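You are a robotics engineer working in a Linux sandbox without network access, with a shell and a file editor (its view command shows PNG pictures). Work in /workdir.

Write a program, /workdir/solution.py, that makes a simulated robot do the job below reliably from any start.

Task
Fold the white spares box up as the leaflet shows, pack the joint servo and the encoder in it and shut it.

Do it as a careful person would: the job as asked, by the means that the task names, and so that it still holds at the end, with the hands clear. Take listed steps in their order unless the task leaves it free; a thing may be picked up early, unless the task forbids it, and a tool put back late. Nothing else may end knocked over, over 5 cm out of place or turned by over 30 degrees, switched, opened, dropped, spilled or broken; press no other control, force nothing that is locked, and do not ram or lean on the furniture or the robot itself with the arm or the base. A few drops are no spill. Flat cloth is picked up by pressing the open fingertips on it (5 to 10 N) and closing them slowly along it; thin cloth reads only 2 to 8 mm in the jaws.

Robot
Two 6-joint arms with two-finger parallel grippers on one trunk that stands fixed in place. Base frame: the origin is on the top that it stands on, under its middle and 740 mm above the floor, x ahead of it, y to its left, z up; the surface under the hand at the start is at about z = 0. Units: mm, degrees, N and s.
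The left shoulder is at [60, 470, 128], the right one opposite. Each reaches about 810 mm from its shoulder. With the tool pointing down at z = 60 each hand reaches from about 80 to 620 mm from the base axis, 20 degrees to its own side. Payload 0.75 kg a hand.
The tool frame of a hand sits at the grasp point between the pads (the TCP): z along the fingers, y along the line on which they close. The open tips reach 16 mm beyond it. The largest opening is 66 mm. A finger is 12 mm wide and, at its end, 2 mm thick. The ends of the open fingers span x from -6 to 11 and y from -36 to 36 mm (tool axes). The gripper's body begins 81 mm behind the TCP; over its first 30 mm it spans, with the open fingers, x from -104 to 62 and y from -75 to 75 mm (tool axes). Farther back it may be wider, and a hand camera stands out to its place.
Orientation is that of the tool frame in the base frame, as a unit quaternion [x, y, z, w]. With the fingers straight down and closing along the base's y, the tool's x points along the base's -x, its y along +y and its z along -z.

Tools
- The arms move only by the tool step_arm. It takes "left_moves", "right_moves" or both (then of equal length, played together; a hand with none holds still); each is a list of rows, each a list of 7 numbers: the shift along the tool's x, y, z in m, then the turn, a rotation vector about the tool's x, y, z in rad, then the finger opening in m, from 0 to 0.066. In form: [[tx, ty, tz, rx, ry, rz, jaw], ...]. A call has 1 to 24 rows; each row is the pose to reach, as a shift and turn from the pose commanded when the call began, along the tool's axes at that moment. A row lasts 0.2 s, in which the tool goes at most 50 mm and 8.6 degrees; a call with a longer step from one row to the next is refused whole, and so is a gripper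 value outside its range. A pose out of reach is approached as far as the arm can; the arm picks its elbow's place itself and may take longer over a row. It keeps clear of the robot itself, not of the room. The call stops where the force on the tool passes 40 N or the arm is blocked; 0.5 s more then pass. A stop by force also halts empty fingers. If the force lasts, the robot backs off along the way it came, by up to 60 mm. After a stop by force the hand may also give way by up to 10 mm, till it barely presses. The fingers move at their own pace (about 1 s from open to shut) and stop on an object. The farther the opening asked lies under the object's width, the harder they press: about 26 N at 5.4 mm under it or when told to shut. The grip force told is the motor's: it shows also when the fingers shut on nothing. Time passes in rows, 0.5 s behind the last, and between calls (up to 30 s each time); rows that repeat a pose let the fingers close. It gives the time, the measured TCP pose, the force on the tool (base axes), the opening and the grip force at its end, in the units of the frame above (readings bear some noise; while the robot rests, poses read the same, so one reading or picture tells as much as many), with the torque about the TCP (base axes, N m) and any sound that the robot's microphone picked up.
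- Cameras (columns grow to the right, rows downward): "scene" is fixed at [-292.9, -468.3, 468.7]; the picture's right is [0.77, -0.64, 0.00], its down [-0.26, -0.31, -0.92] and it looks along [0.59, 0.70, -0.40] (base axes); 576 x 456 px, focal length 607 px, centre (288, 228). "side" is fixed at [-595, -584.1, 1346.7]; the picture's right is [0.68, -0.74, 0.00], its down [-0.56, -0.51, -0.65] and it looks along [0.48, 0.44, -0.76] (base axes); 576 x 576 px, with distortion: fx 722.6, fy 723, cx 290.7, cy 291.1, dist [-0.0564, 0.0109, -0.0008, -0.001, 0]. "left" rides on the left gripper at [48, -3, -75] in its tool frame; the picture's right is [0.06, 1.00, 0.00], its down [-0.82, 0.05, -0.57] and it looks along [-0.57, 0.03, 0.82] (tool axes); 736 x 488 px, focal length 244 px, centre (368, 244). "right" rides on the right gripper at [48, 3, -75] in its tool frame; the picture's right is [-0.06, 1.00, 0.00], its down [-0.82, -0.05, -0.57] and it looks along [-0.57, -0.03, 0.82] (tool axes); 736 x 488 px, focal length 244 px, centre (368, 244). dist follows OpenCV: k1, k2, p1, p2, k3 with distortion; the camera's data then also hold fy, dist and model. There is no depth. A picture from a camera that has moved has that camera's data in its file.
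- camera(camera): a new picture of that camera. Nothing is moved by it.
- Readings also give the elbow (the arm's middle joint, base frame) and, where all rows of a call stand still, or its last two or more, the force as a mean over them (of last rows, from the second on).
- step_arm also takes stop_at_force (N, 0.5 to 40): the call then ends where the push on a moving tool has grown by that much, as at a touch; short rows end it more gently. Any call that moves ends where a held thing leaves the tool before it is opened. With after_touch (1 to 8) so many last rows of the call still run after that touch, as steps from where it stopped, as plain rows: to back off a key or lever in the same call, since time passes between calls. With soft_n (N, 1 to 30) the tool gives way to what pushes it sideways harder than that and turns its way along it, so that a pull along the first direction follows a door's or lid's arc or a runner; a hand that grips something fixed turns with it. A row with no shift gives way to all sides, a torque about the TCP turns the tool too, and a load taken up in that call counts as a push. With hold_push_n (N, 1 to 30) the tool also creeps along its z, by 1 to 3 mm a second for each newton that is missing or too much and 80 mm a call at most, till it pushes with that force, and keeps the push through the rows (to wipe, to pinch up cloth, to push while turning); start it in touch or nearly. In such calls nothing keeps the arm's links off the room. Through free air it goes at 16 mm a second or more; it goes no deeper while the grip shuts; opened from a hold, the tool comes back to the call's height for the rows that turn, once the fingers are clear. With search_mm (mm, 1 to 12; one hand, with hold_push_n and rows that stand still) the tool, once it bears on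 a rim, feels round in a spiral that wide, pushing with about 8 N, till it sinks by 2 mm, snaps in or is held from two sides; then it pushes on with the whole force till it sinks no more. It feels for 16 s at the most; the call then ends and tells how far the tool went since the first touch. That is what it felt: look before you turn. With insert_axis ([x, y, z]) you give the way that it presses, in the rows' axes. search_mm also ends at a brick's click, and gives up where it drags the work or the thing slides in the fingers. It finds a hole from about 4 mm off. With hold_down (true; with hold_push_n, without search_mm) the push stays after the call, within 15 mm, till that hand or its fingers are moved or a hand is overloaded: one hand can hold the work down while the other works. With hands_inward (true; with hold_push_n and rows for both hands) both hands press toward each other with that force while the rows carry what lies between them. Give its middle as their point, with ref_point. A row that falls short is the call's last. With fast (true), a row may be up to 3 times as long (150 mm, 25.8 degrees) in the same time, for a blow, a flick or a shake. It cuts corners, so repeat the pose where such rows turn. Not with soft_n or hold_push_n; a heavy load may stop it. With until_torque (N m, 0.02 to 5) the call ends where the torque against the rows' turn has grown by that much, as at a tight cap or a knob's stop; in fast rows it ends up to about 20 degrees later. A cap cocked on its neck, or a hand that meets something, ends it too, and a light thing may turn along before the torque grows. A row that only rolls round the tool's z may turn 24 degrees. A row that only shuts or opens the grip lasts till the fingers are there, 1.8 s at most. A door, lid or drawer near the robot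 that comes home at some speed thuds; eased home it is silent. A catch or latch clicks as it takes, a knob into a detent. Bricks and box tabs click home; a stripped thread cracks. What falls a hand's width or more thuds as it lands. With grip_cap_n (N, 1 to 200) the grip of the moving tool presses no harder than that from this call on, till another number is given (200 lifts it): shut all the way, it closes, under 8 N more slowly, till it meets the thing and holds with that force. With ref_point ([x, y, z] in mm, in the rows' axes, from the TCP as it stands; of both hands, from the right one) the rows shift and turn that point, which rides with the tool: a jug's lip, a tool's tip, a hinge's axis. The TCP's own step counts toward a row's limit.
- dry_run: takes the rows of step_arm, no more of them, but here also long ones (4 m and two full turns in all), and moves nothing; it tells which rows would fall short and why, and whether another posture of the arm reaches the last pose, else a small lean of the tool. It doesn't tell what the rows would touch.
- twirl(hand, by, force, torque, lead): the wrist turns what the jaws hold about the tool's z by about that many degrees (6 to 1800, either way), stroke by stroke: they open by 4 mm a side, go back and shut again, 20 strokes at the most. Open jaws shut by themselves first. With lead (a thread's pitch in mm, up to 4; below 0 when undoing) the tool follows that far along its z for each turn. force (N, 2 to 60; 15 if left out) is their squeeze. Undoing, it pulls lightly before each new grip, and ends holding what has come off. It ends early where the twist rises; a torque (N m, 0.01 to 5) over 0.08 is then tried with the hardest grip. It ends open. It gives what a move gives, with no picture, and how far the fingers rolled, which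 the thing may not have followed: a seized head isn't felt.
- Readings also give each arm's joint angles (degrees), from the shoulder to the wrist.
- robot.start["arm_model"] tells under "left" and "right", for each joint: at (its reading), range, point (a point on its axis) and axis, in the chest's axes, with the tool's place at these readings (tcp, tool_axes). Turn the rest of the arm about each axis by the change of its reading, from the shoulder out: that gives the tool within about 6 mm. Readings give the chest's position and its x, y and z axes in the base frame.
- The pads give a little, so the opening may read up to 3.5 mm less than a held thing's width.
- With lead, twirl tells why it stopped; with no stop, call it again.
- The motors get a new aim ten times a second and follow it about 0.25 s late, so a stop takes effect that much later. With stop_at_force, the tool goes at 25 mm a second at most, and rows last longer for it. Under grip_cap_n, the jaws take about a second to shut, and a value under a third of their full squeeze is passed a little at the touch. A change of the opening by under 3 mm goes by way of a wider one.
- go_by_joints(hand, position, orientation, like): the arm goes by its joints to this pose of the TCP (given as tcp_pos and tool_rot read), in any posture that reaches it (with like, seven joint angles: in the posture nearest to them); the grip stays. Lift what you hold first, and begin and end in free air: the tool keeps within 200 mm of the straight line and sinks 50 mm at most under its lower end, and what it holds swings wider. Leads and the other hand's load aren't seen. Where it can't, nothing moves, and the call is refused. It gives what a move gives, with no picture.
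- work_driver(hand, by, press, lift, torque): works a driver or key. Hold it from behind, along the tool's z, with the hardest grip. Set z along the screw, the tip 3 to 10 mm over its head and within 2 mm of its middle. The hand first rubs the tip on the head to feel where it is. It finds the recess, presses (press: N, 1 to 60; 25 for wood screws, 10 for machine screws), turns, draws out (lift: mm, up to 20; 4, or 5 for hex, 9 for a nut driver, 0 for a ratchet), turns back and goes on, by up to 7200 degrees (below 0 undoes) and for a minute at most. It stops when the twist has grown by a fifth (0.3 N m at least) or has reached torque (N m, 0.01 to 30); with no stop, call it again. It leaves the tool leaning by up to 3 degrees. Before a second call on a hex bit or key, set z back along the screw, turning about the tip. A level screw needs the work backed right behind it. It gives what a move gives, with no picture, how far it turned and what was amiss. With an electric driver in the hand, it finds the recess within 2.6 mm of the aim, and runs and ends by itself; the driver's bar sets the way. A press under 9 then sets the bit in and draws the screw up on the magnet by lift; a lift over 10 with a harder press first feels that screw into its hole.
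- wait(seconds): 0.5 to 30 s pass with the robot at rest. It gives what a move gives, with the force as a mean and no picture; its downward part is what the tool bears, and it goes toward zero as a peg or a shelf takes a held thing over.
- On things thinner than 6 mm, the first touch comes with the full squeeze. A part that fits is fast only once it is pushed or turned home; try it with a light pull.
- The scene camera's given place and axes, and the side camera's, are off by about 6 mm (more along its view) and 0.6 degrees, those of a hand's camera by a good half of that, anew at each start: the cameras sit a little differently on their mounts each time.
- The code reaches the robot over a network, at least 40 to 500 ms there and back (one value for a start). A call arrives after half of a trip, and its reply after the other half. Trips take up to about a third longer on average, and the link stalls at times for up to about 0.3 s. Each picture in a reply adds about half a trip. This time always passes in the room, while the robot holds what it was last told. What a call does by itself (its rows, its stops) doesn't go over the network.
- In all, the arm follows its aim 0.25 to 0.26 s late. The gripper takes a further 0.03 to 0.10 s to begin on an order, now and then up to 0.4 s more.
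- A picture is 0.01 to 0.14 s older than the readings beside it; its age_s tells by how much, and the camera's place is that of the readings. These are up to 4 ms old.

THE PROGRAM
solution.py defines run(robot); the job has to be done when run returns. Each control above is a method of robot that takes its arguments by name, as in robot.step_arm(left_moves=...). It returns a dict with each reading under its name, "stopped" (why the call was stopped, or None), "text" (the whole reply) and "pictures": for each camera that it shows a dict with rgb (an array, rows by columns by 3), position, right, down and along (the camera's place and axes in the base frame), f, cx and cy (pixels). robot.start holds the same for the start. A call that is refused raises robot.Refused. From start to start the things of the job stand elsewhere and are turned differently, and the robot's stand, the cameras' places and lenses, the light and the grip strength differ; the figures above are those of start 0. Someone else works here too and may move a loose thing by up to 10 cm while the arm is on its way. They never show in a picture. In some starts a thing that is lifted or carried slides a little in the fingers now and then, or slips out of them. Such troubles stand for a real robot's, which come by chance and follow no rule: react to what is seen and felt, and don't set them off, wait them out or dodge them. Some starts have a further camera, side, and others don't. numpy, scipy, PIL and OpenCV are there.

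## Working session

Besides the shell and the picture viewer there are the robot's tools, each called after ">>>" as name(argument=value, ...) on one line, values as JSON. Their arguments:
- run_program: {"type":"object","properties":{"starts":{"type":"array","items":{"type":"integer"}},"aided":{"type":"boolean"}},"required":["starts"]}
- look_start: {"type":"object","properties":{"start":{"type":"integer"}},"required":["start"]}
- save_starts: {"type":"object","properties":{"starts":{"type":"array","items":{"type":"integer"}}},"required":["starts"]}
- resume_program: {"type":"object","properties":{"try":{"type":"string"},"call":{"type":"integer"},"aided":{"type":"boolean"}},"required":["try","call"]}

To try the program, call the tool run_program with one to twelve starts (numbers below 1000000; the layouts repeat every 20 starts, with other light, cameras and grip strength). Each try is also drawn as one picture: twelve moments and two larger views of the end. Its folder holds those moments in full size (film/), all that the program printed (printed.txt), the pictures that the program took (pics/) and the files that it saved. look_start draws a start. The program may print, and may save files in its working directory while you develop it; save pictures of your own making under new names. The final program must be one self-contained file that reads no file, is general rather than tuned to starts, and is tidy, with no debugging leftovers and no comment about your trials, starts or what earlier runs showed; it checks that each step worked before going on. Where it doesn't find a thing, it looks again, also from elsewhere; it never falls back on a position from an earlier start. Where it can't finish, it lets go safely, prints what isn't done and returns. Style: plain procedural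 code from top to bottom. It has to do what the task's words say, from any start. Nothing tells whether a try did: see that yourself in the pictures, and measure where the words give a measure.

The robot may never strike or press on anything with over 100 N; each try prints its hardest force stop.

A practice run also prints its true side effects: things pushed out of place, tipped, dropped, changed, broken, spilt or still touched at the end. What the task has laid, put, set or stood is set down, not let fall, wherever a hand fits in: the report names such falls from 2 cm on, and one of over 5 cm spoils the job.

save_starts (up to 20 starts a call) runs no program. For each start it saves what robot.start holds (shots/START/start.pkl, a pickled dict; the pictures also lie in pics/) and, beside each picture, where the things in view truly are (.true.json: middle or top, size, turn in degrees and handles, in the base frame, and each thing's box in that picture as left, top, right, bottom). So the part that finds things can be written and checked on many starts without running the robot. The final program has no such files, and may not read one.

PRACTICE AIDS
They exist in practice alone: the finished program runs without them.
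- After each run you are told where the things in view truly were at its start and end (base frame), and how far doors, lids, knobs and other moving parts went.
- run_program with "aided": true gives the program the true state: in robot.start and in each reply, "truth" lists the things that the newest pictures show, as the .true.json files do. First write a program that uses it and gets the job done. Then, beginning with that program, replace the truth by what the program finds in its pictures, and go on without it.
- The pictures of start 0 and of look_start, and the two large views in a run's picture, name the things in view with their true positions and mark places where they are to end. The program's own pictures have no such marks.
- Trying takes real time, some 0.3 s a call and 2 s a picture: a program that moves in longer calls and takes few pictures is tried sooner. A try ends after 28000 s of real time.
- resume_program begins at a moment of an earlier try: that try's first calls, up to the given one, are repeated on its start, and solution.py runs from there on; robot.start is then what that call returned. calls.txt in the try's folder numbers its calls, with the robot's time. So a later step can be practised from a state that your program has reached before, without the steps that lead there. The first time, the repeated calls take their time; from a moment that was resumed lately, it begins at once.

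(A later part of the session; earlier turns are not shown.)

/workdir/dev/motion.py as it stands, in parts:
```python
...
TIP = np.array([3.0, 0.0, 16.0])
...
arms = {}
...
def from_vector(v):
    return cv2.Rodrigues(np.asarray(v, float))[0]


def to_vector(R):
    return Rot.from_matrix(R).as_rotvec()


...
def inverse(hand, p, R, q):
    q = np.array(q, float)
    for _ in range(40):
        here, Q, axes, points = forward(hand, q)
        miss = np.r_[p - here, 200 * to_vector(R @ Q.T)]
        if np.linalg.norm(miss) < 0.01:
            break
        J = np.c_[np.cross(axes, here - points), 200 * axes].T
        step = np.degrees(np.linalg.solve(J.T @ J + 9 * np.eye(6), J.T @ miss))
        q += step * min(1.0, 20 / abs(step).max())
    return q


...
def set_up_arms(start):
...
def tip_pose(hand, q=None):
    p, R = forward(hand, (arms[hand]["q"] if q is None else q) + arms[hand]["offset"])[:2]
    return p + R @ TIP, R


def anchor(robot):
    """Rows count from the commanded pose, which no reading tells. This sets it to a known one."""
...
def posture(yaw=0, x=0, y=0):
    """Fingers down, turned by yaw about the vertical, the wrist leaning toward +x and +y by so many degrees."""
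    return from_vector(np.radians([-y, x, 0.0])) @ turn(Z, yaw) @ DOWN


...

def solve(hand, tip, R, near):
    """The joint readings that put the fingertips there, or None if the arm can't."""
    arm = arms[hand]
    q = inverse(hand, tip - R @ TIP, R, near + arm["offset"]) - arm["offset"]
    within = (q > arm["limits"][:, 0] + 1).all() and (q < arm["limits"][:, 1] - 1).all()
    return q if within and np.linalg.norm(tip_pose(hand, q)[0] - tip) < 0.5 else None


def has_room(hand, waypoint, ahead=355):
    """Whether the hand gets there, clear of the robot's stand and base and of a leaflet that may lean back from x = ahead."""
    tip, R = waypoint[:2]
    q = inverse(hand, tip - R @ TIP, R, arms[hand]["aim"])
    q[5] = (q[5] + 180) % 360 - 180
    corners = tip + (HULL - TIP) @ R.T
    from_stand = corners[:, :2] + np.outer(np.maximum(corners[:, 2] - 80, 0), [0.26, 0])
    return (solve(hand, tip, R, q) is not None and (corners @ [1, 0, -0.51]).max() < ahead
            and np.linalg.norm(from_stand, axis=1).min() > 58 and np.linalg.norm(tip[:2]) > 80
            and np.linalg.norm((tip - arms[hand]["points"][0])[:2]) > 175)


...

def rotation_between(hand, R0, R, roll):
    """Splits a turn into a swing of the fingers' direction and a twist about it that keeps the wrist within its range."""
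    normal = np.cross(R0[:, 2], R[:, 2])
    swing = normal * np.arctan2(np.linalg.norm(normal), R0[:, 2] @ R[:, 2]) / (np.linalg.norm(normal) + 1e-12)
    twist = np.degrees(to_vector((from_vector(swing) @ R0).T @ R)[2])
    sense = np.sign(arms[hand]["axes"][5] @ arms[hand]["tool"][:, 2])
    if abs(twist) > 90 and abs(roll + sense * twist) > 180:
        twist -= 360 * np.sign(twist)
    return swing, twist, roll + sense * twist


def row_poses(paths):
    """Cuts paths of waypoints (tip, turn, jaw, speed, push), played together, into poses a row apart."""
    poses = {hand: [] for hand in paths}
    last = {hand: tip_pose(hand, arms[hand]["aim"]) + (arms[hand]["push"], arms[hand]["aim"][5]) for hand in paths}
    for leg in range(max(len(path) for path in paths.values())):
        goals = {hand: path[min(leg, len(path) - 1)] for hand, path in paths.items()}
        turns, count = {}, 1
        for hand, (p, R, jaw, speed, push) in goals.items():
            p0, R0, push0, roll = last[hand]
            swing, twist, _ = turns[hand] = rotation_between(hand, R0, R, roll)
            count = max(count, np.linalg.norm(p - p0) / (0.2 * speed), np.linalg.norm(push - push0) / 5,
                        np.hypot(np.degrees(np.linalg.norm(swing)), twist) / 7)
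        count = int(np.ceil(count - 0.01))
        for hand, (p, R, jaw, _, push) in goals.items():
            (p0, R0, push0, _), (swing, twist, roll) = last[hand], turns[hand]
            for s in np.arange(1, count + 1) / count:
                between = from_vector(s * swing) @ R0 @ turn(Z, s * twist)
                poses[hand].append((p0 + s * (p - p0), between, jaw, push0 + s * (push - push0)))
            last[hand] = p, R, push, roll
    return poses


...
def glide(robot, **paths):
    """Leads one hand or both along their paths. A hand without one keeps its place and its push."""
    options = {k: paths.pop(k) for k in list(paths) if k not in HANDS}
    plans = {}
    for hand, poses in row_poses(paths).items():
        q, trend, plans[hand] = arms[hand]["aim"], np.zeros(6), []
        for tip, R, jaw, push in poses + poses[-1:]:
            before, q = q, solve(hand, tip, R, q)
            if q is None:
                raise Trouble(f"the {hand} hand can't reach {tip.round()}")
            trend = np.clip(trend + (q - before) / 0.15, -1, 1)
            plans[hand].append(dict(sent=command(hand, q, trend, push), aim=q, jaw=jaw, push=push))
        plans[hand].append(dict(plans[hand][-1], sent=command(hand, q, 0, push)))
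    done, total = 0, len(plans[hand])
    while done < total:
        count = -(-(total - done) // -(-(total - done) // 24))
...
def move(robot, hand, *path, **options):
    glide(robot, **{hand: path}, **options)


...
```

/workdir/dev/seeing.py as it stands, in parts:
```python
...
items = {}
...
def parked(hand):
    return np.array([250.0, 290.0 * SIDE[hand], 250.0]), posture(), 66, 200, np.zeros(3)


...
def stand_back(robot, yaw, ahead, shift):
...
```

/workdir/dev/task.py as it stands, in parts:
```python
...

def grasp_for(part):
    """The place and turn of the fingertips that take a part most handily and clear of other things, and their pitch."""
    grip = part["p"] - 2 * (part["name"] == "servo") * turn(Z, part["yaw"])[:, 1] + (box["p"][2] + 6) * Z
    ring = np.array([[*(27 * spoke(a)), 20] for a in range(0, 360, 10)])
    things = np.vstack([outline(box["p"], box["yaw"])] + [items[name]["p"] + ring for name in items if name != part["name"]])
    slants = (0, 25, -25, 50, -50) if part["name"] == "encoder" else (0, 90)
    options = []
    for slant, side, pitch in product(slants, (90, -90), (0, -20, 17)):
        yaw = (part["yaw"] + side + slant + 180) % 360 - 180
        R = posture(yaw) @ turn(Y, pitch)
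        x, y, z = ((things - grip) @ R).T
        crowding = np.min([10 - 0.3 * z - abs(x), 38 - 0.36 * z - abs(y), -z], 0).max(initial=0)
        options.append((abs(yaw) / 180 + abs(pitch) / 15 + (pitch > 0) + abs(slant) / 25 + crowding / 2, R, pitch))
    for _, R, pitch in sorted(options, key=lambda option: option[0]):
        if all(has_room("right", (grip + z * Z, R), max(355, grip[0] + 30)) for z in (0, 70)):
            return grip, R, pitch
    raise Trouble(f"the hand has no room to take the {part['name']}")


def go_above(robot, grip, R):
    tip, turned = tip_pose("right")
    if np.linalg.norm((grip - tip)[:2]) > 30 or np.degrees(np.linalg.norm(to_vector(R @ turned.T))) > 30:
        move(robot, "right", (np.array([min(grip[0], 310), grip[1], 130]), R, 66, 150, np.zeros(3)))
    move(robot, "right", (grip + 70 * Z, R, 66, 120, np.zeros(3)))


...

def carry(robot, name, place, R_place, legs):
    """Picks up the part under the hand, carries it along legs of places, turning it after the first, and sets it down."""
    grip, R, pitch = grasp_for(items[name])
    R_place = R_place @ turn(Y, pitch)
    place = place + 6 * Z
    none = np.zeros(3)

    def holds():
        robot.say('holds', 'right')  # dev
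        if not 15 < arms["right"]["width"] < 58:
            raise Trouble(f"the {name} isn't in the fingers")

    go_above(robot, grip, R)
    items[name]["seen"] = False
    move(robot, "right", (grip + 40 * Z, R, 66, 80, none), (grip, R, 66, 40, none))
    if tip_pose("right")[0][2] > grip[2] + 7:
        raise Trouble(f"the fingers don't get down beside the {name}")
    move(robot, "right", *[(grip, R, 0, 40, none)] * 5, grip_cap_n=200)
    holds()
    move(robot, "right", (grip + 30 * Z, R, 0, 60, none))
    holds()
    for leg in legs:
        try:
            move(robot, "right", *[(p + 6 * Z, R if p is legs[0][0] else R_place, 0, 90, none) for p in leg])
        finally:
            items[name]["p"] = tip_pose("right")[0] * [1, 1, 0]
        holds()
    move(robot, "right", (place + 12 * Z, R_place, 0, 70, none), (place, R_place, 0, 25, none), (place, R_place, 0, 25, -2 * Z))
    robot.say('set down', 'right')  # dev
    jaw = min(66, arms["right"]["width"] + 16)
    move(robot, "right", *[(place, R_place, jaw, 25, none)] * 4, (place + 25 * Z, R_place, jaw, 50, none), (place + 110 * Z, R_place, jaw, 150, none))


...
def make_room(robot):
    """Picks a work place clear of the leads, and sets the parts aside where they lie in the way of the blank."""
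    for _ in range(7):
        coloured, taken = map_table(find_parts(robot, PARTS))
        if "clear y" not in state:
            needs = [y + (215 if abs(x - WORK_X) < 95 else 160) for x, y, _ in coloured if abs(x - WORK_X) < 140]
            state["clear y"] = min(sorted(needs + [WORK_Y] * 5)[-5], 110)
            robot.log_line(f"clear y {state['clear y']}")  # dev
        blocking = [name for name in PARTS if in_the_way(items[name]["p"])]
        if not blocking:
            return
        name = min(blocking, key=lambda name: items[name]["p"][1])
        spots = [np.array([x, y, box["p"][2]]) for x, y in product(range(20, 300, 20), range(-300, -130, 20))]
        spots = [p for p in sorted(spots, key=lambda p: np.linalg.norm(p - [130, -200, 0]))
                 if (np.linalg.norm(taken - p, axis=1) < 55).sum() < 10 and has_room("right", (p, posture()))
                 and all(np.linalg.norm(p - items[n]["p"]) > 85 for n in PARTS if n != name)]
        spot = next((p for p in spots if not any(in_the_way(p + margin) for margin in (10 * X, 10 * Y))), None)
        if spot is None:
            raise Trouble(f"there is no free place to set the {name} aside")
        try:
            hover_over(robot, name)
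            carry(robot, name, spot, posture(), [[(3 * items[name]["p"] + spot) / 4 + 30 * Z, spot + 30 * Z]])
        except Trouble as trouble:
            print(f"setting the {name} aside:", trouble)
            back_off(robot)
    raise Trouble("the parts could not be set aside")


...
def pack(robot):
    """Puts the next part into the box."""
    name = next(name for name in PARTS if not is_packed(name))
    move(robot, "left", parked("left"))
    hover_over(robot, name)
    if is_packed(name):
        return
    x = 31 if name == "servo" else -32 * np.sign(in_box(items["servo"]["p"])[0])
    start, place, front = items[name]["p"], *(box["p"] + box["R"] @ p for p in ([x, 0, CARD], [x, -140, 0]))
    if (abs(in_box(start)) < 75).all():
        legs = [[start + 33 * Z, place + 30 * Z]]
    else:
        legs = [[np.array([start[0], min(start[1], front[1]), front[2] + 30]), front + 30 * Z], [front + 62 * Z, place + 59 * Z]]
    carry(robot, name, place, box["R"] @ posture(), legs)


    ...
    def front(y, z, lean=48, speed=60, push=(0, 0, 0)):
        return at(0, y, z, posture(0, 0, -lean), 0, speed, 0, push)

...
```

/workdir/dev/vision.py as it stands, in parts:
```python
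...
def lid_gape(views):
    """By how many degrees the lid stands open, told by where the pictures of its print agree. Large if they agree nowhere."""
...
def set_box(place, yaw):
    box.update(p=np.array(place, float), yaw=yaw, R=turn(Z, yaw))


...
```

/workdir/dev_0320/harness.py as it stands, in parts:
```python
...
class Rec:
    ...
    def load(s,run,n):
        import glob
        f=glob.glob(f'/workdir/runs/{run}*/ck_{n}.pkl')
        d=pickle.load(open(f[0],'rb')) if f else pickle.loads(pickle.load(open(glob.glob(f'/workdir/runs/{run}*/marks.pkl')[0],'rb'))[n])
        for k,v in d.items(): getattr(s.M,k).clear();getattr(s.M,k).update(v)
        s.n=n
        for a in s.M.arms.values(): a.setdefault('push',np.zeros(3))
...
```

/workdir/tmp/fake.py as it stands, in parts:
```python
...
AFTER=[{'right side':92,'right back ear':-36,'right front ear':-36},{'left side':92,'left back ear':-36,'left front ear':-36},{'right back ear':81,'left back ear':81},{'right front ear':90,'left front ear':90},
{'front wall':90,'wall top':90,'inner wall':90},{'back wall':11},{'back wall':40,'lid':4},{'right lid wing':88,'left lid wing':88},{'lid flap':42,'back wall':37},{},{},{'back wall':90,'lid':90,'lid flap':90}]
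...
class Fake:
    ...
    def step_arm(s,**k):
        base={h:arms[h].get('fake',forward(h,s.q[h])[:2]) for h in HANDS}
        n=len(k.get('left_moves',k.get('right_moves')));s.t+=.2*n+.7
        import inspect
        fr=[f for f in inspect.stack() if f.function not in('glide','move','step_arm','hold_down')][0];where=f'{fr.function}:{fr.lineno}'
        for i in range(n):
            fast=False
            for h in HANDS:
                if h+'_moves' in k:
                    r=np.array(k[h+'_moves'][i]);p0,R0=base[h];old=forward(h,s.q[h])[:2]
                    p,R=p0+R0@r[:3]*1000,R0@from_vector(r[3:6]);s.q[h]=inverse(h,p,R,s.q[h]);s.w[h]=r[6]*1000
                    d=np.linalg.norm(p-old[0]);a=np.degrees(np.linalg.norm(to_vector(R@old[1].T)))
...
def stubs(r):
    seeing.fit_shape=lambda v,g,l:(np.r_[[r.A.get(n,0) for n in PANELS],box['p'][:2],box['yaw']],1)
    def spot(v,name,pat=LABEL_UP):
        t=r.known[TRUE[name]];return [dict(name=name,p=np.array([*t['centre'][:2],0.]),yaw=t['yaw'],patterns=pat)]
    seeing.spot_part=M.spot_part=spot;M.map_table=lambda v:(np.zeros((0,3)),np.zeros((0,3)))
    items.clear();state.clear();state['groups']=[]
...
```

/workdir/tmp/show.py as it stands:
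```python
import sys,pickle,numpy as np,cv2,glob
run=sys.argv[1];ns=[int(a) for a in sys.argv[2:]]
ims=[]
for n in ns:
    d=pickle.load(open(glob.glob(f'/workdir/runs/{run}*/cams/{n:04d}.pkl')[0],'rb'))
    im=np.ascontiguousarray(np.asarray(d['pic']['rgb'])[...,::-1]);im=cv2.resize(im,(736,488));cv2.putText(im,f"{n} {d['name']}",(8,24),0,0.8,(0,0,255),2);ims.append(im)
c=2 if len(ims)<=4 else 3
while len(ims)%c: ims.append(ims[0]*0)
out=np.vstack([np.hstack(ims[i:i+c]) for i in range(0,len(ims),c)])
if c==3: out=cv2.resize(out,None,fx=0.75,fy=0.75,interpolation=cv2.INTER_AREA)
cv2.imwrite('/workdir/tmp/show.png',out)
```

```bash
cd /workdir && python - <<'E'
s=open('dev/task.py').read()
s=s.replace('''def carry(robot, name, place, R_place, legs):
    """Picks up the part under the hand, carries it along legs of places, turning it after the first, and sets it down."""''','''def carry(robot, name, way, place, R_place):
    """Picks up the part under the hand, carries it by some places, turning it after the first, and sets it down."""''')
a=s.index("    move(robot, \"right\", (grip + 30 * Z, R, 0, 60, none))");b=s.index("    move(robot, \"right\", (place + 12 * Z")
s=s[:a]+'''    legs = [[(grip + 30 * Z, R, 0, 60, none)], [(p + 6 * Z, R_place if k else R, 0, 90, none) for k, p in enumerate(way[:2])],
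            [(p + 6 * Z, R_place, 0, 90, none) for p in way[2:]]]
    for leg in filter(None, legs):
        try:
            move(robot, "right", *leg)
        finally:
            items[name]["p"] = tip_pose("right")[0] * [1, 1, 0]
        holds()
'''+s[b:]
s=s.replace('''carry(robot, name, spot, posture(), [[(3 * items[name]["p"] + spot) / 4 + 30 * Z, spot + 30 * Z]])''','''carry(robot, name, [(3 * items[name]["p"] + spot) / 4 + 30 * Z, spot + 30 * Z], spot, posture())''')
s=s.replace('''        legs = [[start + 33 * Z, place + 30 * Z]]
    else:
        legs = [[np.array([start[0], min(start[1], front[1]), front[2] + 30]), front + 30 * Z], [front + 62 * Z, place + 59 * Z]]
    carry(robot, name, place, box["R"] @ posture(), legs)
''','''        way = [start + 33 * Z, place + 30 * Z]
    else:
        way = [np.array([start[0], min(start[1], front[1]), front[2] + 30]), front + 30 * Z, front + 62 * Z, place + 59 * Z]
    carry(robot, name, way, place, box["R"] @ posture())
''')
open('dev/task.py','w').write(s)
E
sed -n 70,140p tmp/fake.py; sed -n 70,115p dev/task.py
```

```text
    def check(s,w):pass
POLE=clear.cKDTree(clear.pole()['pole'])
seeing.photograph=M.photograph=lambda *a:None
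TRUE={"servo":"joint servo","encoder":"encoder"}
def stubs(r):
    seeing.fit_shape=lambda v,g,l:(np.r_[[r.A.get(n,0) for n in PANELS],box['p'][:2],box['yaw']],1)
    def spot(v,name,pat=LABEL_UP):
        t=r.known[TRUE[name]];return [dict(name=name,p=np.array([*t['centre'][:2],0.]),yaw=t['yaw'],patterns=pat)]
    seeing.spot_part=M.spot_part=spot;M.map_table=lambda v:(np.zeros((0,3)),np.zeros((0,3)))
    items.clear();state.clear();state['groups']=[]
def folding(y=40,only=range(99)):
    r=Fake(11);stubs(r);state['clear y']=y
    anchor(r)
    set_box([207,y,0],0);box['angles']={};r.model();look_at_all(r);r.flush()
    for k,(words,action,args,_,done) in enumerate(STEPS):
        r.B={**r.A,**AFTER[k]};r.model();r.held=40 if action is pack else 2
        r.check_gaps=k in only
        if k in only:
            print(words,int(r.t))
            try: bring_to_work_place(r,14);r.model();action(r,*args)
            except Trouble as t: print('TROUBLE',t)
        elif k==5: set_box([207,40,0],0)
        state['latched']=k>=4
        r.A=r.B;r.model();look_at_all(r);r.flush()
    print(r.t)
if __name__=='__main__': folding(float(sys.argv[1]),only=[int(a) for a in sys.argv[2:]] or range(99))
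                if np.linalg.norm(part["p"] - expected["p"]) < 130]
        if not seen:
            tip, R = tip_pose("right")
            move(robot, "right", (np.array([min(tip[0], 310), tip[1], 170]), R, 66, 150, np.zeros(3)))
            find_parts(robot, [name])
            continue
        items[name] = seen[0]
        robot.spotted(seen[0])  # dev
        if np.linalg.norm(seen[0]["p"] - expected["p"]) < 10:
            return
    raise Trouble(f"the {name} doesn't stay where it was seen")


def carry(robot, name, way, place, R_place):
    """Picks up the part under the hand, carries it by some places, turning it after the first, and sets it down."""
    grip, R, pitch = grasp_for(items[name])
    R_place = R_place @ turn(Y, pitch)
    place = place + 6 * Z
    none = np.zeros(3)

    def holds():
        robot.say('holds', 'right')  # dev
        if not 15 < arms["right"]["width"] < 58:
            raise Trouble(f"the {name} isn't in the fingers")

    go_above(robot, grip, R)
    items[name]["seen"] = False
    move(robot, "right", (grip + 40 * Z, R, 66, 80, none), (grip, R, 66, 40, none))
    if tip_pose("right")[0][2] > grip[2] + 7:
        raise Trouble(f"the fingers don't get down beside the {name}")
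    move(robot, "right", *[(grip, R, 0, 40, none)] * 5, grip_cap_n=200)
    holds()
    legs = [[(grip + 30 * Z, R, 0, 60, none)], [(p + 6 * Z, R_place if k else R, 0, 90, none) for k, p in enumerate(way[:2])],
            [(p + 6 * Z, R_place, 0, 90, none) for p in way[2:]]]
    for leg in filter(None, legs):
        try:
            move(robot, "right", *leg)
        finally:
            items[name]["p"] = tip_pose("right")[0] * [1, 1, 0]
        holds()
    move(robot, "right", (place + 12 * Z, R_place, 0, 70, none), (place, R_place, 0, 25, none), (place, R_place, 0, 25, -2 * Z))
    robot.say('set down', 'right')  # dev
    jaw = min(66, arms["right"]["width"] + 16)
    move(robot, "right", *[(place, R_place, jaw, 25, none)] * 4, (place + 25 * Z, R_place, jaw, 50, none), (place + 110 * Z, R_place, jaw, 150, none))
```

```bash
cd /workdir && cat > tmp/reach.py <<'E'
import sys;sys.path[:0]=['/workdir/tmp','/workdir/dev']
from fake import *
r=Fake(11);stubs(r);r.check_gaps=False;state['clear y']=40;anchor(r);set_box([207,40,0],0)
A={}
for a in AFTER[:9]: A.update(a)
box.update(angles=A,loose=set());r.held=40
def spot(v,name,pat=LABEL_UP): return [dict(items[name],seen=True)]
seeing.spot_part=M.spot_part=spot
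rng=np.random.default_rng(int(sys.argv[1]))
for y in range(120,-381,-50):
    row=''
    for x in range(0,601,50):
        if abs(x-207)<110 and y>-90 or np.hypot(x,y)<80 or np.hypot(x-60,y+470)<150: row+='    ';continue
        o=''
        for name in PARTS:
            yaw=rng.uniform(-180,180)
            items['servo']=dict(name='servo',p=np.array([238,40,0.]),yaw=90,patterns=LABEL_UP,seen=True)
            items['encoder']=dict(name='encoder',p=np.array([100,-600,0.]),yaw=90,patterns=LABEL_UP,seen=True)
            items[name]=dict(name=name,p=np.array([x,y,0.]),yaw=yaw,patterns=LABEL_UP,seen=True)
            move(r,'right',parked('right'));stand_back(r,0,165,25)
            try: pack(r);o+='.'
            except Trouble as t: o+='r' if 'no room' in str(t) else 'X'
        row+=' '+o+' '
    print(f'{y:5d}',row,flush=True)
print('     ',''.join(f'{x:4d}' for x in range(0,601,50)))
E
sed -i 's/^        import inspect$/        import inspect/; s/^        fr=\[f for f in inspect.stack() if f.function not in(.glide.,.move.,.step_arm.,.hold_down.)\]\[0\];where=.*$/        fr=[f for f in inspect.stack(0) if f.function not in("glide","move","step_arm","hold_down")][0];where=f"{fr.function}:{fr.lineno}"/' tmp/fake.py
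sed -i "s/box\['angles'\]={};/box.update(angles={},loose=set());/; s/yaw=t\['yaw'\],patterns=pat)/yaw=t['yaw'],patterns=pat,seen=True)/; s/items.clear();state.clear()/M.lid_gape=lambda v:0;items.clear();state.clear()/" tmp/fake.py
export OMP_NUM_THREADS=1; (python tmp/reach.py 0 > tmp/a.txt 2>&1 & python tmp/reach.py 1 > tmp/b.txt 2>&1; wait); cat tmp/a.txt tmp/b.txt | cut -c1-120 | head -60
```

```text
  120  rr  rr                      rX  rr  rr  rr  rr  rr 
   70      Xr                      ..  r.  rr  rr  rr  rr 
   20                              .X  ..  ..  rr  rr  rr 
  -30                              ..  ..  ..  ..  rr  rr 
  -80  rr  ..                      ..  ..  ..  ..  ..  rr 
 -130  .X  ..  ..  ..  ..  ..  ..  ..  ..  ..  ..  ..  .. 
 -180  .X  ..  ..  ..  ..  ..  ..  ..  ..  ..  ..  ..  .. 
 -230  ..  ..  ..  ..  ..  ..  ..  ..  .X  ..  X.  ..  .. 
 -280  ..  ..  ..  ..  ..  ..  ..  ..  ..  .X  X.  X.  .. 
 -330  rr          rr  ..  ..  ..  ..  X.  ..  ..  ..  .. 
 -380                  rr  ..  ..  ..  ..  ..  ..  .X  .. 
         0  50 100 150 200 250 300 350 400 450 500 550 600
  120  rr  rr                      r.  rr  rr  rr  rr  rr 
   70      rr                      ..  ..  rr  rr  rr  rr 
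   20                              ..  ..  ..  rr  rr  rr 
  -30                              ..  ..  ..  ..  rr  rr 
  -80  rr  ..                      ..  ..  ..  ..  ..  rr 
 -130  .X  ..  ..  ..  ..  ..  ..  ..  ..  ..  ..  ..  .. 
 -180  ..  ..  ..  ..  ..  ..  ..  ..  ..  ..  X.  ..  .. 
 -230  ..  ..  ..  ..  ..  ..  ..  ..  ..  ..  ..  ..  .. 
 -280  X.  ..  ..  ..  ..  ..  ..  ..  ..  X.  ..  .X  .X 
 -330  rr          rr  ..  ..  ..  ..  ..  X.  ..  X.  .. 
 -380                  rr  ..  ..  ..  X.  ..  ..  ..  .. 
         0  50 100 150 200 250 300 350 400 450 500 550 600
```

```bash
cd /workdir && sed -i "s/            except Trouble as t: o+='r' if 'no room' in str(t) else 'X'/            except Trouble as t:\n                o+='r' if 'no room' in str(t) else 'X'\n                if o[-1]=='X':\n                    import traceback;tb=t.__traceback__;L=[]\n                    while tb: L.append(tb);tb=tb.tb_next\n                    g=L[-1].tb_frame.f_locals;q=inverse('right',g['tip']-g['R']@TIP,g['R'],g['before'])\n                    print('    ',name,x,y,int(yaw),[f'{l.tb_frame.f_code.co_name}:{l.tb_lineno}' for l in L[1:-2]],g['tip'],q,g['R'][:,2]*100)/" tmp/reach.py; export OMP_NUM_THREADS=1; (python tmp/reach.py 0 > tmp/a.txt 2>&1 & python tmp/reach.py 1 > tmp/b.txt 2>&1; wait); cat tmp/a.txt tmp/b.txt | grep "servo\|encoder"; python - <<'E'
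import sys,pickle;sys.path.insert(0,'/workdir/dev')
from task import *
set_up_arms(pickle.load(open('/workdir/shots/0/start.pkl','rb')));print(arms['right']['limits'].T)
E
```

```text
     encoder 350 120 148 ['pack:168', 'hover_over:68', 'go_above:60'] [310. 120. 130.] [68. 57. 15. -3. 88.  9.] [ 18.  29. -94.]
     servo 50 70 130 ['pack:168', 'hover_over:68', 'go_above:60'] [ 52.  71. 130.] [ 86.  55.  20.  13. 116.  49.] [-22. -19. -96.]
     encoder 350 20 -39 ['pack:177', 'carry:106'] [350. -49.  36.] [  56.   35.   72.   -0.   73. -175.] [   0.    0. -100.]
     encoder 0 -130 153 ['pack:168', 'hover_over:68', 'go_above:60'] [  55. -127.  160.] [ 91.  -4. 105.  -0.  77. 180.] [   0.    3. -100.]
     encoder 0 -180 170 ['pack:168', 'hover_over:68', 'go_above:60'] [  31. -171.  147.] [ 96. -11. 115.  -0.  75. 182.] [   0.    2. -100.]
     encoder 400 -230 -47 ['pack:168', 'hover_over:68', 'go_above:60'] [ 310. -230.  130.] [  44.   -1.  107.   -0.   74. -179.] [   0.    0. -100.]
     servo 500 -230 125 ['pack:168', 'hover_over:68', 'go_above:61'] [ 353. -229.  118.] [  40.    6.  101.   -0.   73. -176.] [  -0.    0. -100.]
     encoder 450 -280 130 ['pack:168', 'hover_over:68', 'go_above:60'] [ 308. -275.  134.] [  38.   -7.  113.    0.   74. -176.] [   0.    0. -100.]
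     servo 500 -280 137 ['pack:168', 'hover_over:68', 'go_above:60'] [ 305. -269.  138.] [  39.   -7.  112.    0.   74. -174.] [   0.    1. -100.]
     servo 550 -280 -56 ['pack:168', 'hover_over:68', 'go_above:60'] [ 310. -281.  130.] [  37.   -7.  114.   -0.   73. -177.] [   0.    0. -100.]
     servo 400 -330 -37 ['pack:168', 'hover_over:68', 'go_above:60'] [ 303. -313.  141.] [  33.  -12.  117.    1.   75. -180.] [   0.    1. -100.]
     encoder 550 -380 -40 ['pack:168', 'hover_over:68', 'go_above:60'] [ 301. -348.  145.] [  26.  -16.  120.    1.   76. -176.] [   0.    2. -100.]
     encoder 0 -130 -6 ['pack:168', 'hover_over:68', 'go_above:60'] [  33. -128.  148.] [ 95.  -3. 106.  -0.  76. 177.] [   0.    2. -100.]
     servo 500 -180 -44 ['pack:168', 'hover_over:68', 'go_above:60'] [ 310. -181.  130.] [  49.    6.   99.   -0.   75. -176.] [   0.    0. -100.]
     servo 0 -280 9 ['pack:168', 'hover_over:68', 'go_above:60'] [  20. -268.  141.] [101. -29. 131.  -0.  77. 175.] [   0.    1. -100.]
     servo 450 -280 -37 ['pack:168', 'hover_over:68', 'go_above:60'] [ 305. -272.  137.] [  39.   -7.  113.    0.   74. -180.] [   0.    1. -100.]
     encoder 550 -280 -50 ['pack:168', 'hover_over:68', 'go_above:60'] [ 308. -275.  134.] [  38.   -7.  113.    0.   74. -175.] [   0.    0. -100.]
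     encoder 600 -280 -42 ['pack:168', 'hover_over:68', 'go_above:60'] [ 305. -270.  138.] [  39.   -7.  112.    0.   74. -175.] [   0.    1. -100.]
     servo 450 -330 125 ['pack:168', 'hover_over:68', 'go_above:60'] [ 307. -322.  134.] [  31.  -12.  118.    0.   74. -178.] [   0.    0. -100.]
     servo 550 -330 -49 ['pack:168', 'hover_over:68', 'go_above:60'] [ 305. -318.  138.] [  32.  -12.  118.    0.   74. -175.] [   0.    1. -100.]
     servo 400 -380 130 ['pack:168', 'hover_over:68', 'go_above:60'] [ 303. -354.  142.] [  25.  -16.  121.    1.   75. -175.] [   0.    1. -100.]
[[-175. -104.    2. -175. -105. -175.]
 [ 175.   70.  178.  175.  126.  175.]]
```

```bash
cd /workdir && python - <<'E'
s=open('dev/motion.py').read()
s=s.replace('''    return (solve(hand, tip, R, q) is not None and (corners''','''    return (solve(hand, tip, R, q) is not None and abs(q[5]) < 155 and (corners''')
open('dev/motion.py','w').write(s)
s=open('dev/task.py').read()
s=s.replace("product(slants, (90, -90), (0, -20, 17))","product(slants, (90, -90), (0, -20, 17, -35))")
s=s.replace('''        if all(has_room("right", (grip + z * Z, R), max(355, grip[0] + 30)) for z in (0, 70)):''','''        if all(has_room("right", (p, R), max(355, grip[0] + 30)) for p in (grip, grip + 70 * Z, short_of(grip))):''')
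s=s.replace('''(np.array([min(grip[0], 310), grip[1], 130]), R, 66, 150, np.zeros(3))''','''(short_of(grip), R, 66, 150, np.zeros(3))''')
s=s.replace('''(np.array([min(tip[0], 310), tip[1], 170]), R, 66, 150, np.zeros(3))''','''(short_of(tip), R, 66, 150, np.zeros(3))''')
s=s.replace('''def grasp_for(part):''','''def short_of(place):
    """Where the right hand has room to turn on its way to a place."""
    return np.array([np.clip(place[0], 110, 310), min(place[1], 20), 130])


def grasp_for(part):''')
open('dev/task.py','w').write(s)
E
export OMP_NUM_THREADS=1; (python tmp/reach.py 0 > tmp/a.txt 2>&1 & python tmp/reach.py 1 > tmp/b.txt 2>&1; wait); cat tmp/a.txt tmp/b.txt | cut -c1-200
```

```text
Traceback (most recent call last):
  File "/workdir/tmp/reach.py", line 20, in <module>
    move(r,'right',parked('right'));stand_back(r,0,165,25)
    ~~~~^^^^^^^^^^^^^^^^^^^^^^^^^^^
  File "/workdir/dev/motion.py", line 256, in move
    glide(robot, **{hand: path}, **options)
    ~~~~~^^^^^^^^^^^^^^^^^^^^^^^^^^^^^^^^^^
  File "/workdir/dev/motion.py", line 213, in glide
    raise Trouble(f"the {hand} hand can't reach {tip.round()}")
motion.Trouble: the right hand can't reach [342.  86.  90.]
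  120  rr  rr                      ..  ..  r.  rr  rr  rr 
   70      rr                      ..  ..  r.  ..  rr  rr 
   20                              ..  ..  ..  ..  ..  rr 
  -30                              ..  ..  ..  ..  ..  r. 
  -80  rr  ..                      ..  ..  ..  ..  ..  .. 
 -130  ..  ..  ..  ..  ..  ..  ..  ..  ..  ..  ..  ..  .. 
 -180  ..  ..  ..  ..  ..  ..  ..  ..  ..  ..  ..  ..  .. 
 -230  ..  ..  ..  ..  ..  ..  ..  ..  ..  ..  ..  ..  .. 
 -280  ..  ..  ..  ..  ..  ..  ..  ..  ..  ..  ..  ..  .. 
 -330  rr          rr  ..  ..  ..  ..  ..  ..  ..  ..  .. 
 -380                  rr  ..  ..  ..  ..  ..  ..  ..  .. 
         0  50 100 150 200 250 300 350 400 450 500 550 600
```

```bash
cd /workdir && python - <<'E'
s=open('dev/motion.py').read()
a=s.index("def solve");b=s.index("def has_room")
s=s[:a]+'''def solve(hand, tip, R, near, slack=0.5):
    """The joint readings that put the fingertips there, give or take some mm and degrees, or None if the arm can't."""
    arm = arms[hand]
    free = inverse(hand, tip - R @ TIP, R, near + arm["offset"]) - arm["offset"]
    q = np.clip(free, arm["limits"][:, 0] + 1.5, arm["limits"][:, 1] - 1.5)
    return q if max(abs(q - free).max(), np.linalg.norm(tip_pose(hand, q)[0] - tip)) < slack else None


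'''+s[b:]
s=s.replace("poses[hand].append((p0 + s * (p - p0), between, jaw, push0 + s * (push - push0)))","poses[hand].append((p0 + s * (p - p0), between, jaw, push0 + s * (push - push0), 25 if s < 1 else 0.5))")
s=s.replace('''        for tip, R, jaw, push in poses + poses[-1:]:
            before, q = q, solve(hand, tip, R, q)''','''        for tip, R, jaw, push, slack in poses + poses[-1:]:
            before, q = q, solve(hand, tip, R, q, slack)''')
open('dev/motion.py','w').write(s)
E
export OMP_NUM_THREADS=1; (python tmp/reach.py 0 > tmp/a.txt 2>&1 & python tmp/fake.py 40 > tmp/b.txt 2>&1; wait); cat tmp/a.txt tmp/b.txt | cut -c1-200
```

```text
Traceback (most recent call last):
  File "/workdir/tmp/reach.py", line 20, in <module>
    move(r,'right',parked('right'));stand_back(r,0,165,25)
    ~~~~^^^^^^^^^^^^^^^^^^^^^^^^^^^
  File "/workdir/dev/motion.py", line 256, in move
    glide(robot, **{hand: path}, **options)
    ~~~~~^^^^^^^^^^^^^^^^^^^^^^^^^^^^^^^^^^
  File "/workdir/dev/motion.py", line 213, in glide
    raise Trouble(f"the {hand} hand can't reach {tip.round()}")
motion.Trouble: the right hand can't reach [342.  86.  90.]
fold the right side up 7
     ('lift_edge:264', 'hands') rail-d405 15
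     ('lift_edge:266', 'hands') rail-d405 17
     ('fold_side:291', 'hands') rail-d405 17
     ('fold_side:296', 'hands') rail-d405 15
fold the left side up 62
     ('lift_edge:264', 'hands') rail-d405 16
     ('lift_edge:266', 'hands') rail-d405 18
     ('fold_side:291', 'hands') rail-d405 19
     ('fold_side:296', 'hands') rail-d405 20
fold the back ears in 117
     ('fold_ears:317', 'hands') rail-d405 17
     ('fold_ears:320', 'hands') rail-d405 15
fold the front ears in 175
roll the front wall over 239
     ('fold_front_wall:356', 'hands') rail-rail 8
     ('fold_front_wall:360', 'hands') rail-rail 8
     ('fold_front_wall:361', 'hands') rail-rail 8
     ('fold_front_wall:364', 'hands') rail-rail 9
     ('fold_front_wall:366', 'hands') rail-rail 8
     ('fold_front_wall:368', 'hands') rail-rail 15
     ('fold_front_wall:370', 'hands') rail-rail 15
crease the back wall 359
raise the back wall 390
     ('raise_back_wall:405', 'hands') finger-d405 18
fold the wings in 429
     ('bend_on_lid:431', 'left leaf') d405 8
     ('bend_on_lid:432', 'left leaf') d405 8
fold the flap in 494
pack the servo 525
pack the encoder 558
shut the lid 591
646.1000000000007
```

```bash
cd /workdir && cat > tmp/d2.py <<'E'
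import sys,traceback
sys.argv=['x','0']
try: exec(open('/workdir/tmp/reach.py').read())
except Exception as t:
    tb=t.__traceback__
    while tb.tb_next: tb=tb.tb_next
    g=tb.tb_frame.f_locals
    print(x,y,name,o,g['before'],arms['right']['aim'],tip_pose('right'),g['tip'],g['R'],g['slack'],inverse('right',g['tip']-g['R']@TIP,g['R'],g['before']))
E
python tmp/d2.py
```

```text
400 120 servo  [64. 65. 10. -2. 85.  6.] [64. 65. 10. -2. 85.  6.] (array([350., 120.,  76.]), array([[-0., -1.,  0.],
       [-1.,  1.,  0.],
       [-0.,  0., -1.]])) [342.  86.  90.] [[-1. -1.  0.]
 [-1.  1.  0.]
 [-0.  0. -1.]] 25 [ 64.  78. -20.  -2. 104.   9.]
```

```bash
cd /workdir && python - <<'E'
s=open('dev/motion.py').read()
s=s.replace('''        q += step * min(1.0, 20 / abs(step).max())
''','''        q += step * min(1.0, 20 / abs(step).max())
        q[2] = max(q[2], 4)
''')
s=s.replace("and abs(q[5]) < 155 and (corners","and q[2] > 20 and abs(q[5]) < 155\n            and (corners").replace('''.max() < ahead
            and np.linalg.norm(from_stand, axis=1).min() > 58 and np.linalg.norm(tip[:2]) > 80
            and np.linalg.norm((tip''','''.max() < ahead and np.linalg.norm(from_stand, axis=1).min() > 58
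            and np.linalg.norm(tip[:2]) > 80 and np.linalg.norm((tip''')
open('dev/motion.py','w').write(s)
E
sed -n '/^def has_room/,/^def within/p' dev/motion.py; export OMP_NUM_THREADS=1; (python tmp/reach.py 0 > tmp/a.txt 2>&1 & python tmp/reach.py 2 > tmp/b.txt 2>&1; wait); cat tmp/a.txt tmp/b.txt | cut -c1-200
```

```text
def has_room(hand, waypoint, ahead=355):
    """Whether the hand gets there, clear of the robot's stand and base and of a leaflet that may lean back from x = ahead."""
    tip, R = waypoint[:2]
    q = inverse(hand, tip - R @ TIP, R, arms[hand]["aim"])
    q[5] = (q[5] + 180) % 360 - 180
    corners = tip + (HULL - TIP) @ R.T
    from_stand = corners[:, :2] + np.outer(np.maximum(corners[:, 2] - 80, 0), [0.26, 0])
    return (solve(hand, tip, R, q) is not None and q[2] > 20 and abs(q[5]) < 155
            and (corners @ [1, 0, -0.51]).max() < ahead and np.linalg.norm(from_stand, axis=1).min() > 58
            and np.linalg.norm(tip[:2]) > 80 and np.linalg.norm((tip - arms[hand]["points"][0])[:2]) > 175)


def within_reach(hand, path):
  120  rr  rr                      ..  ..  r.  rr  rr  rr 
   70      rr                      ..  ..  ..  ..  rr  rr 
   20                              ..  ..  ..  r.  ..  rr 
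  -30                              ..  ..  ..  ..  ..  .. 
  -80  .r  ..                      ..  ..  ..  ..  ..  .. 
 -130  ..  ..  ..  ..  ..  ..  ..  ..  ..  ..  ..  ..  .. 
 -180  ..  ..  ..  ..  ..  ..  ..  ..  ..  ..  ..  ..  .. 
 -230  ..  ..  ..  ..  ..  ..  ..  ..  ..  ..  ..  ..  .. 
 -280  ..  ..  ..  ..  ..  ..  ..  ..  ..  ..  ..  ..  .. 
 -330  rr          rr  ..  ..  ..  ..  ..  ..  ..  ..  .. 
     encoder 550 -380 -40 ['pack:173', 'hover_over:73', 'go_above:65'] [ 308. -372.  134.] [  21.  -16.  122.    0.   74. -202.] [   0.    0. -100.]
 -380                  rr  ..  ..  ..  ..  ..  ..  .X  .. 
         0  50 100 150 200 250 300 350 400 450 500 550 600
  120  rr  r.                      ..  ..  rr  rr  rr  rr 
   70      ..                      ..  ..  ..  ..  rr  rr 
   20                              ..  ..  ..  ..  ..  rr 
  -30                              ..  ..  ..  ..  ..  .. 
  -80  rr  ..                      ..  ..  ..  ..  ..  .. 
 -130  ..  ..  ..  ..  ..  ..  ..  ..  ..  ..  ..  ..  .. 
 -180  ..  ..  ..  ..  ..  ..  ..  ..  ..  ..  ..  ..  .. 
 -230  ..  ..  ..  ..  ..  ..  ..  ..  ..  ..  ..  ..  .. 
 -280  ..  ..  ..  ..  ..  ..  ..  ..  ..  ..  ..  ..  .. 
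 -330  rr          rr  ..  ..  ..  ..  ..  ..  ..  ..  .. 
 -380                  rr  ..  ..  ..  ..  ..  ..  ..  .. 
         0  50 100 150 200 250 300 350 400 450 500 550 600
```

```bash
cd /workdir && python - <<'E'
s=open('dev/motion.py').read()
a=s.index("def rotation_between");b=s.index("def row_poses")
s=s[:a]+'''def rotation_between(hand, start, goal):
    """Splits a turn into a swing of the fingers' direction and a twist about it that keeps the wrist within its range."""
    R0, R = start[1], goal[1]
    normal = np.cross(R0[:, 2], R[:, 2])
    swing = normal * np.arctan2(np.linalg.norm(normal), R0[:, 2] @ R[:, 2]) / (np.linalg.norm(normal) + 1e-12)
    twist = np.degrees(to_vector((from_vector(swing) @ R0).T @ R)[2])
    if abs(twist) > 90:
        sense = np.sign(arms[hand]["axes"][5] @ arms[hand]["tool"][:, 2])
        roll = sense * (joints_for(hand, goal)[5] - joints_for(hand, start)[5])
        twist += 360 * round((roll - twist) / 360)
    return swing, twist


'''+s[b:]
s=s.replace('''def has_room(hand''','''def joints_for(hand, waypoint):
    tip, R = waypoint[:2]
    q = inverse(hand, tip - R @ TIP, R, arms[hand]["aim"])
    return np.r_[q[:5], (q[5] + 180) % 360 - 180]


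def has_room(hand''')
s=s.replace('''    tip, R = waypoint[:2]
    q = inverse(hand, tip - R @ TIP, R, arms[hand]["aim"])
    q[5] = (q[5] + 180) % 360 - 180
    corners''','''    (tip, R), q = waypoint[:2], joints_for(hand, waypoint)
    corners''')
s=s.replace('''+ (arms[hand]["push"], arms[hand]["aim"][5]) for hand in paths}''','''+ (arms[hand]["push"],) for hand in paths}''')
s=s.replace('''            p0, R0, push0, roll = last[hand]
            swing, twist, _ = turns[hand] = rotation_between(hand, R0, R, roll)
''','''            p0, R0, push0 = last[hand]
            swing, twist = turns[hand] = rotation_between(hand, last[hand], goals[hand])
''')
s=s.replace("(p0, R0, push0, _), (swing, twist, roll) = last[hand], turns[hand]","(p0, R0, push0), (swing, twist) = last[hand], turns[hand]")
s=s.replace("last[hand] = p, R, push, roll","last[hand] = p, R, push")
open('dev/motion.py','w').write(s)
E
export OMP_NUM_THREADS=1; (python tmp/reach.py 0 > tmp/a.txt 2>&1 & python tmp/fake.py 105 > tmp/b.txt 2>&1; wait); cat tmp/a.txt | tail -5; grep -v "rail-" tmp/b.txt | cut -c1-200
```

```text
 -230  ..  ..  ..  ..  ..  ..  ..  ..  ..  ..  ..  ..  .. 
 -280  ..  ..  ..  ..  ..  ..  ..  ..  ..  ..  ..  ..  .. 
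 -330  rr          rr  ..  ..  ..  ..  ..  ..  ..  ..  .. 
 -380                  rr  ..  ..  ..  ..  ..  ..  ..  .. 
         0  50 100 150 200 250 300 350 400 450 500 550 600
fold the right side up 7
fold the left side up 62
fold the back ears in 117
     ('fold_ears:313', 'hands') d405-d405 21
     ('fold_ears:314', 'hands') d405-d405 21
fold the front ears in 175
     ('fold_ears:317', 'right pole') pole 19
roll the front wall over 239
crease the back wall 359
raise the back wall 406
     ('raise_back_wall:405', 'hands') finger-d405 18
fold the wings in 446
     ('bend_on_lid:431', 'left leaf') d405 8
     ('bend_on_lid:432', 'left leaf') d405 8
fold the flap in 510
pack the servo 541
pack the encoder 575
shut the lid 608
662.8000000000004
```

```bash
cd /workdir
python -c "
import sys;sys.path.insert(0,'dev');import task" && cat solution.py
```

```text
import sys; sys.path.insert(0,'/workdir/dev')
import task as M
from harness import Rec
def run(robot):
    robot=Rec(robot,M); M.run(robot); robot.check('end')
```

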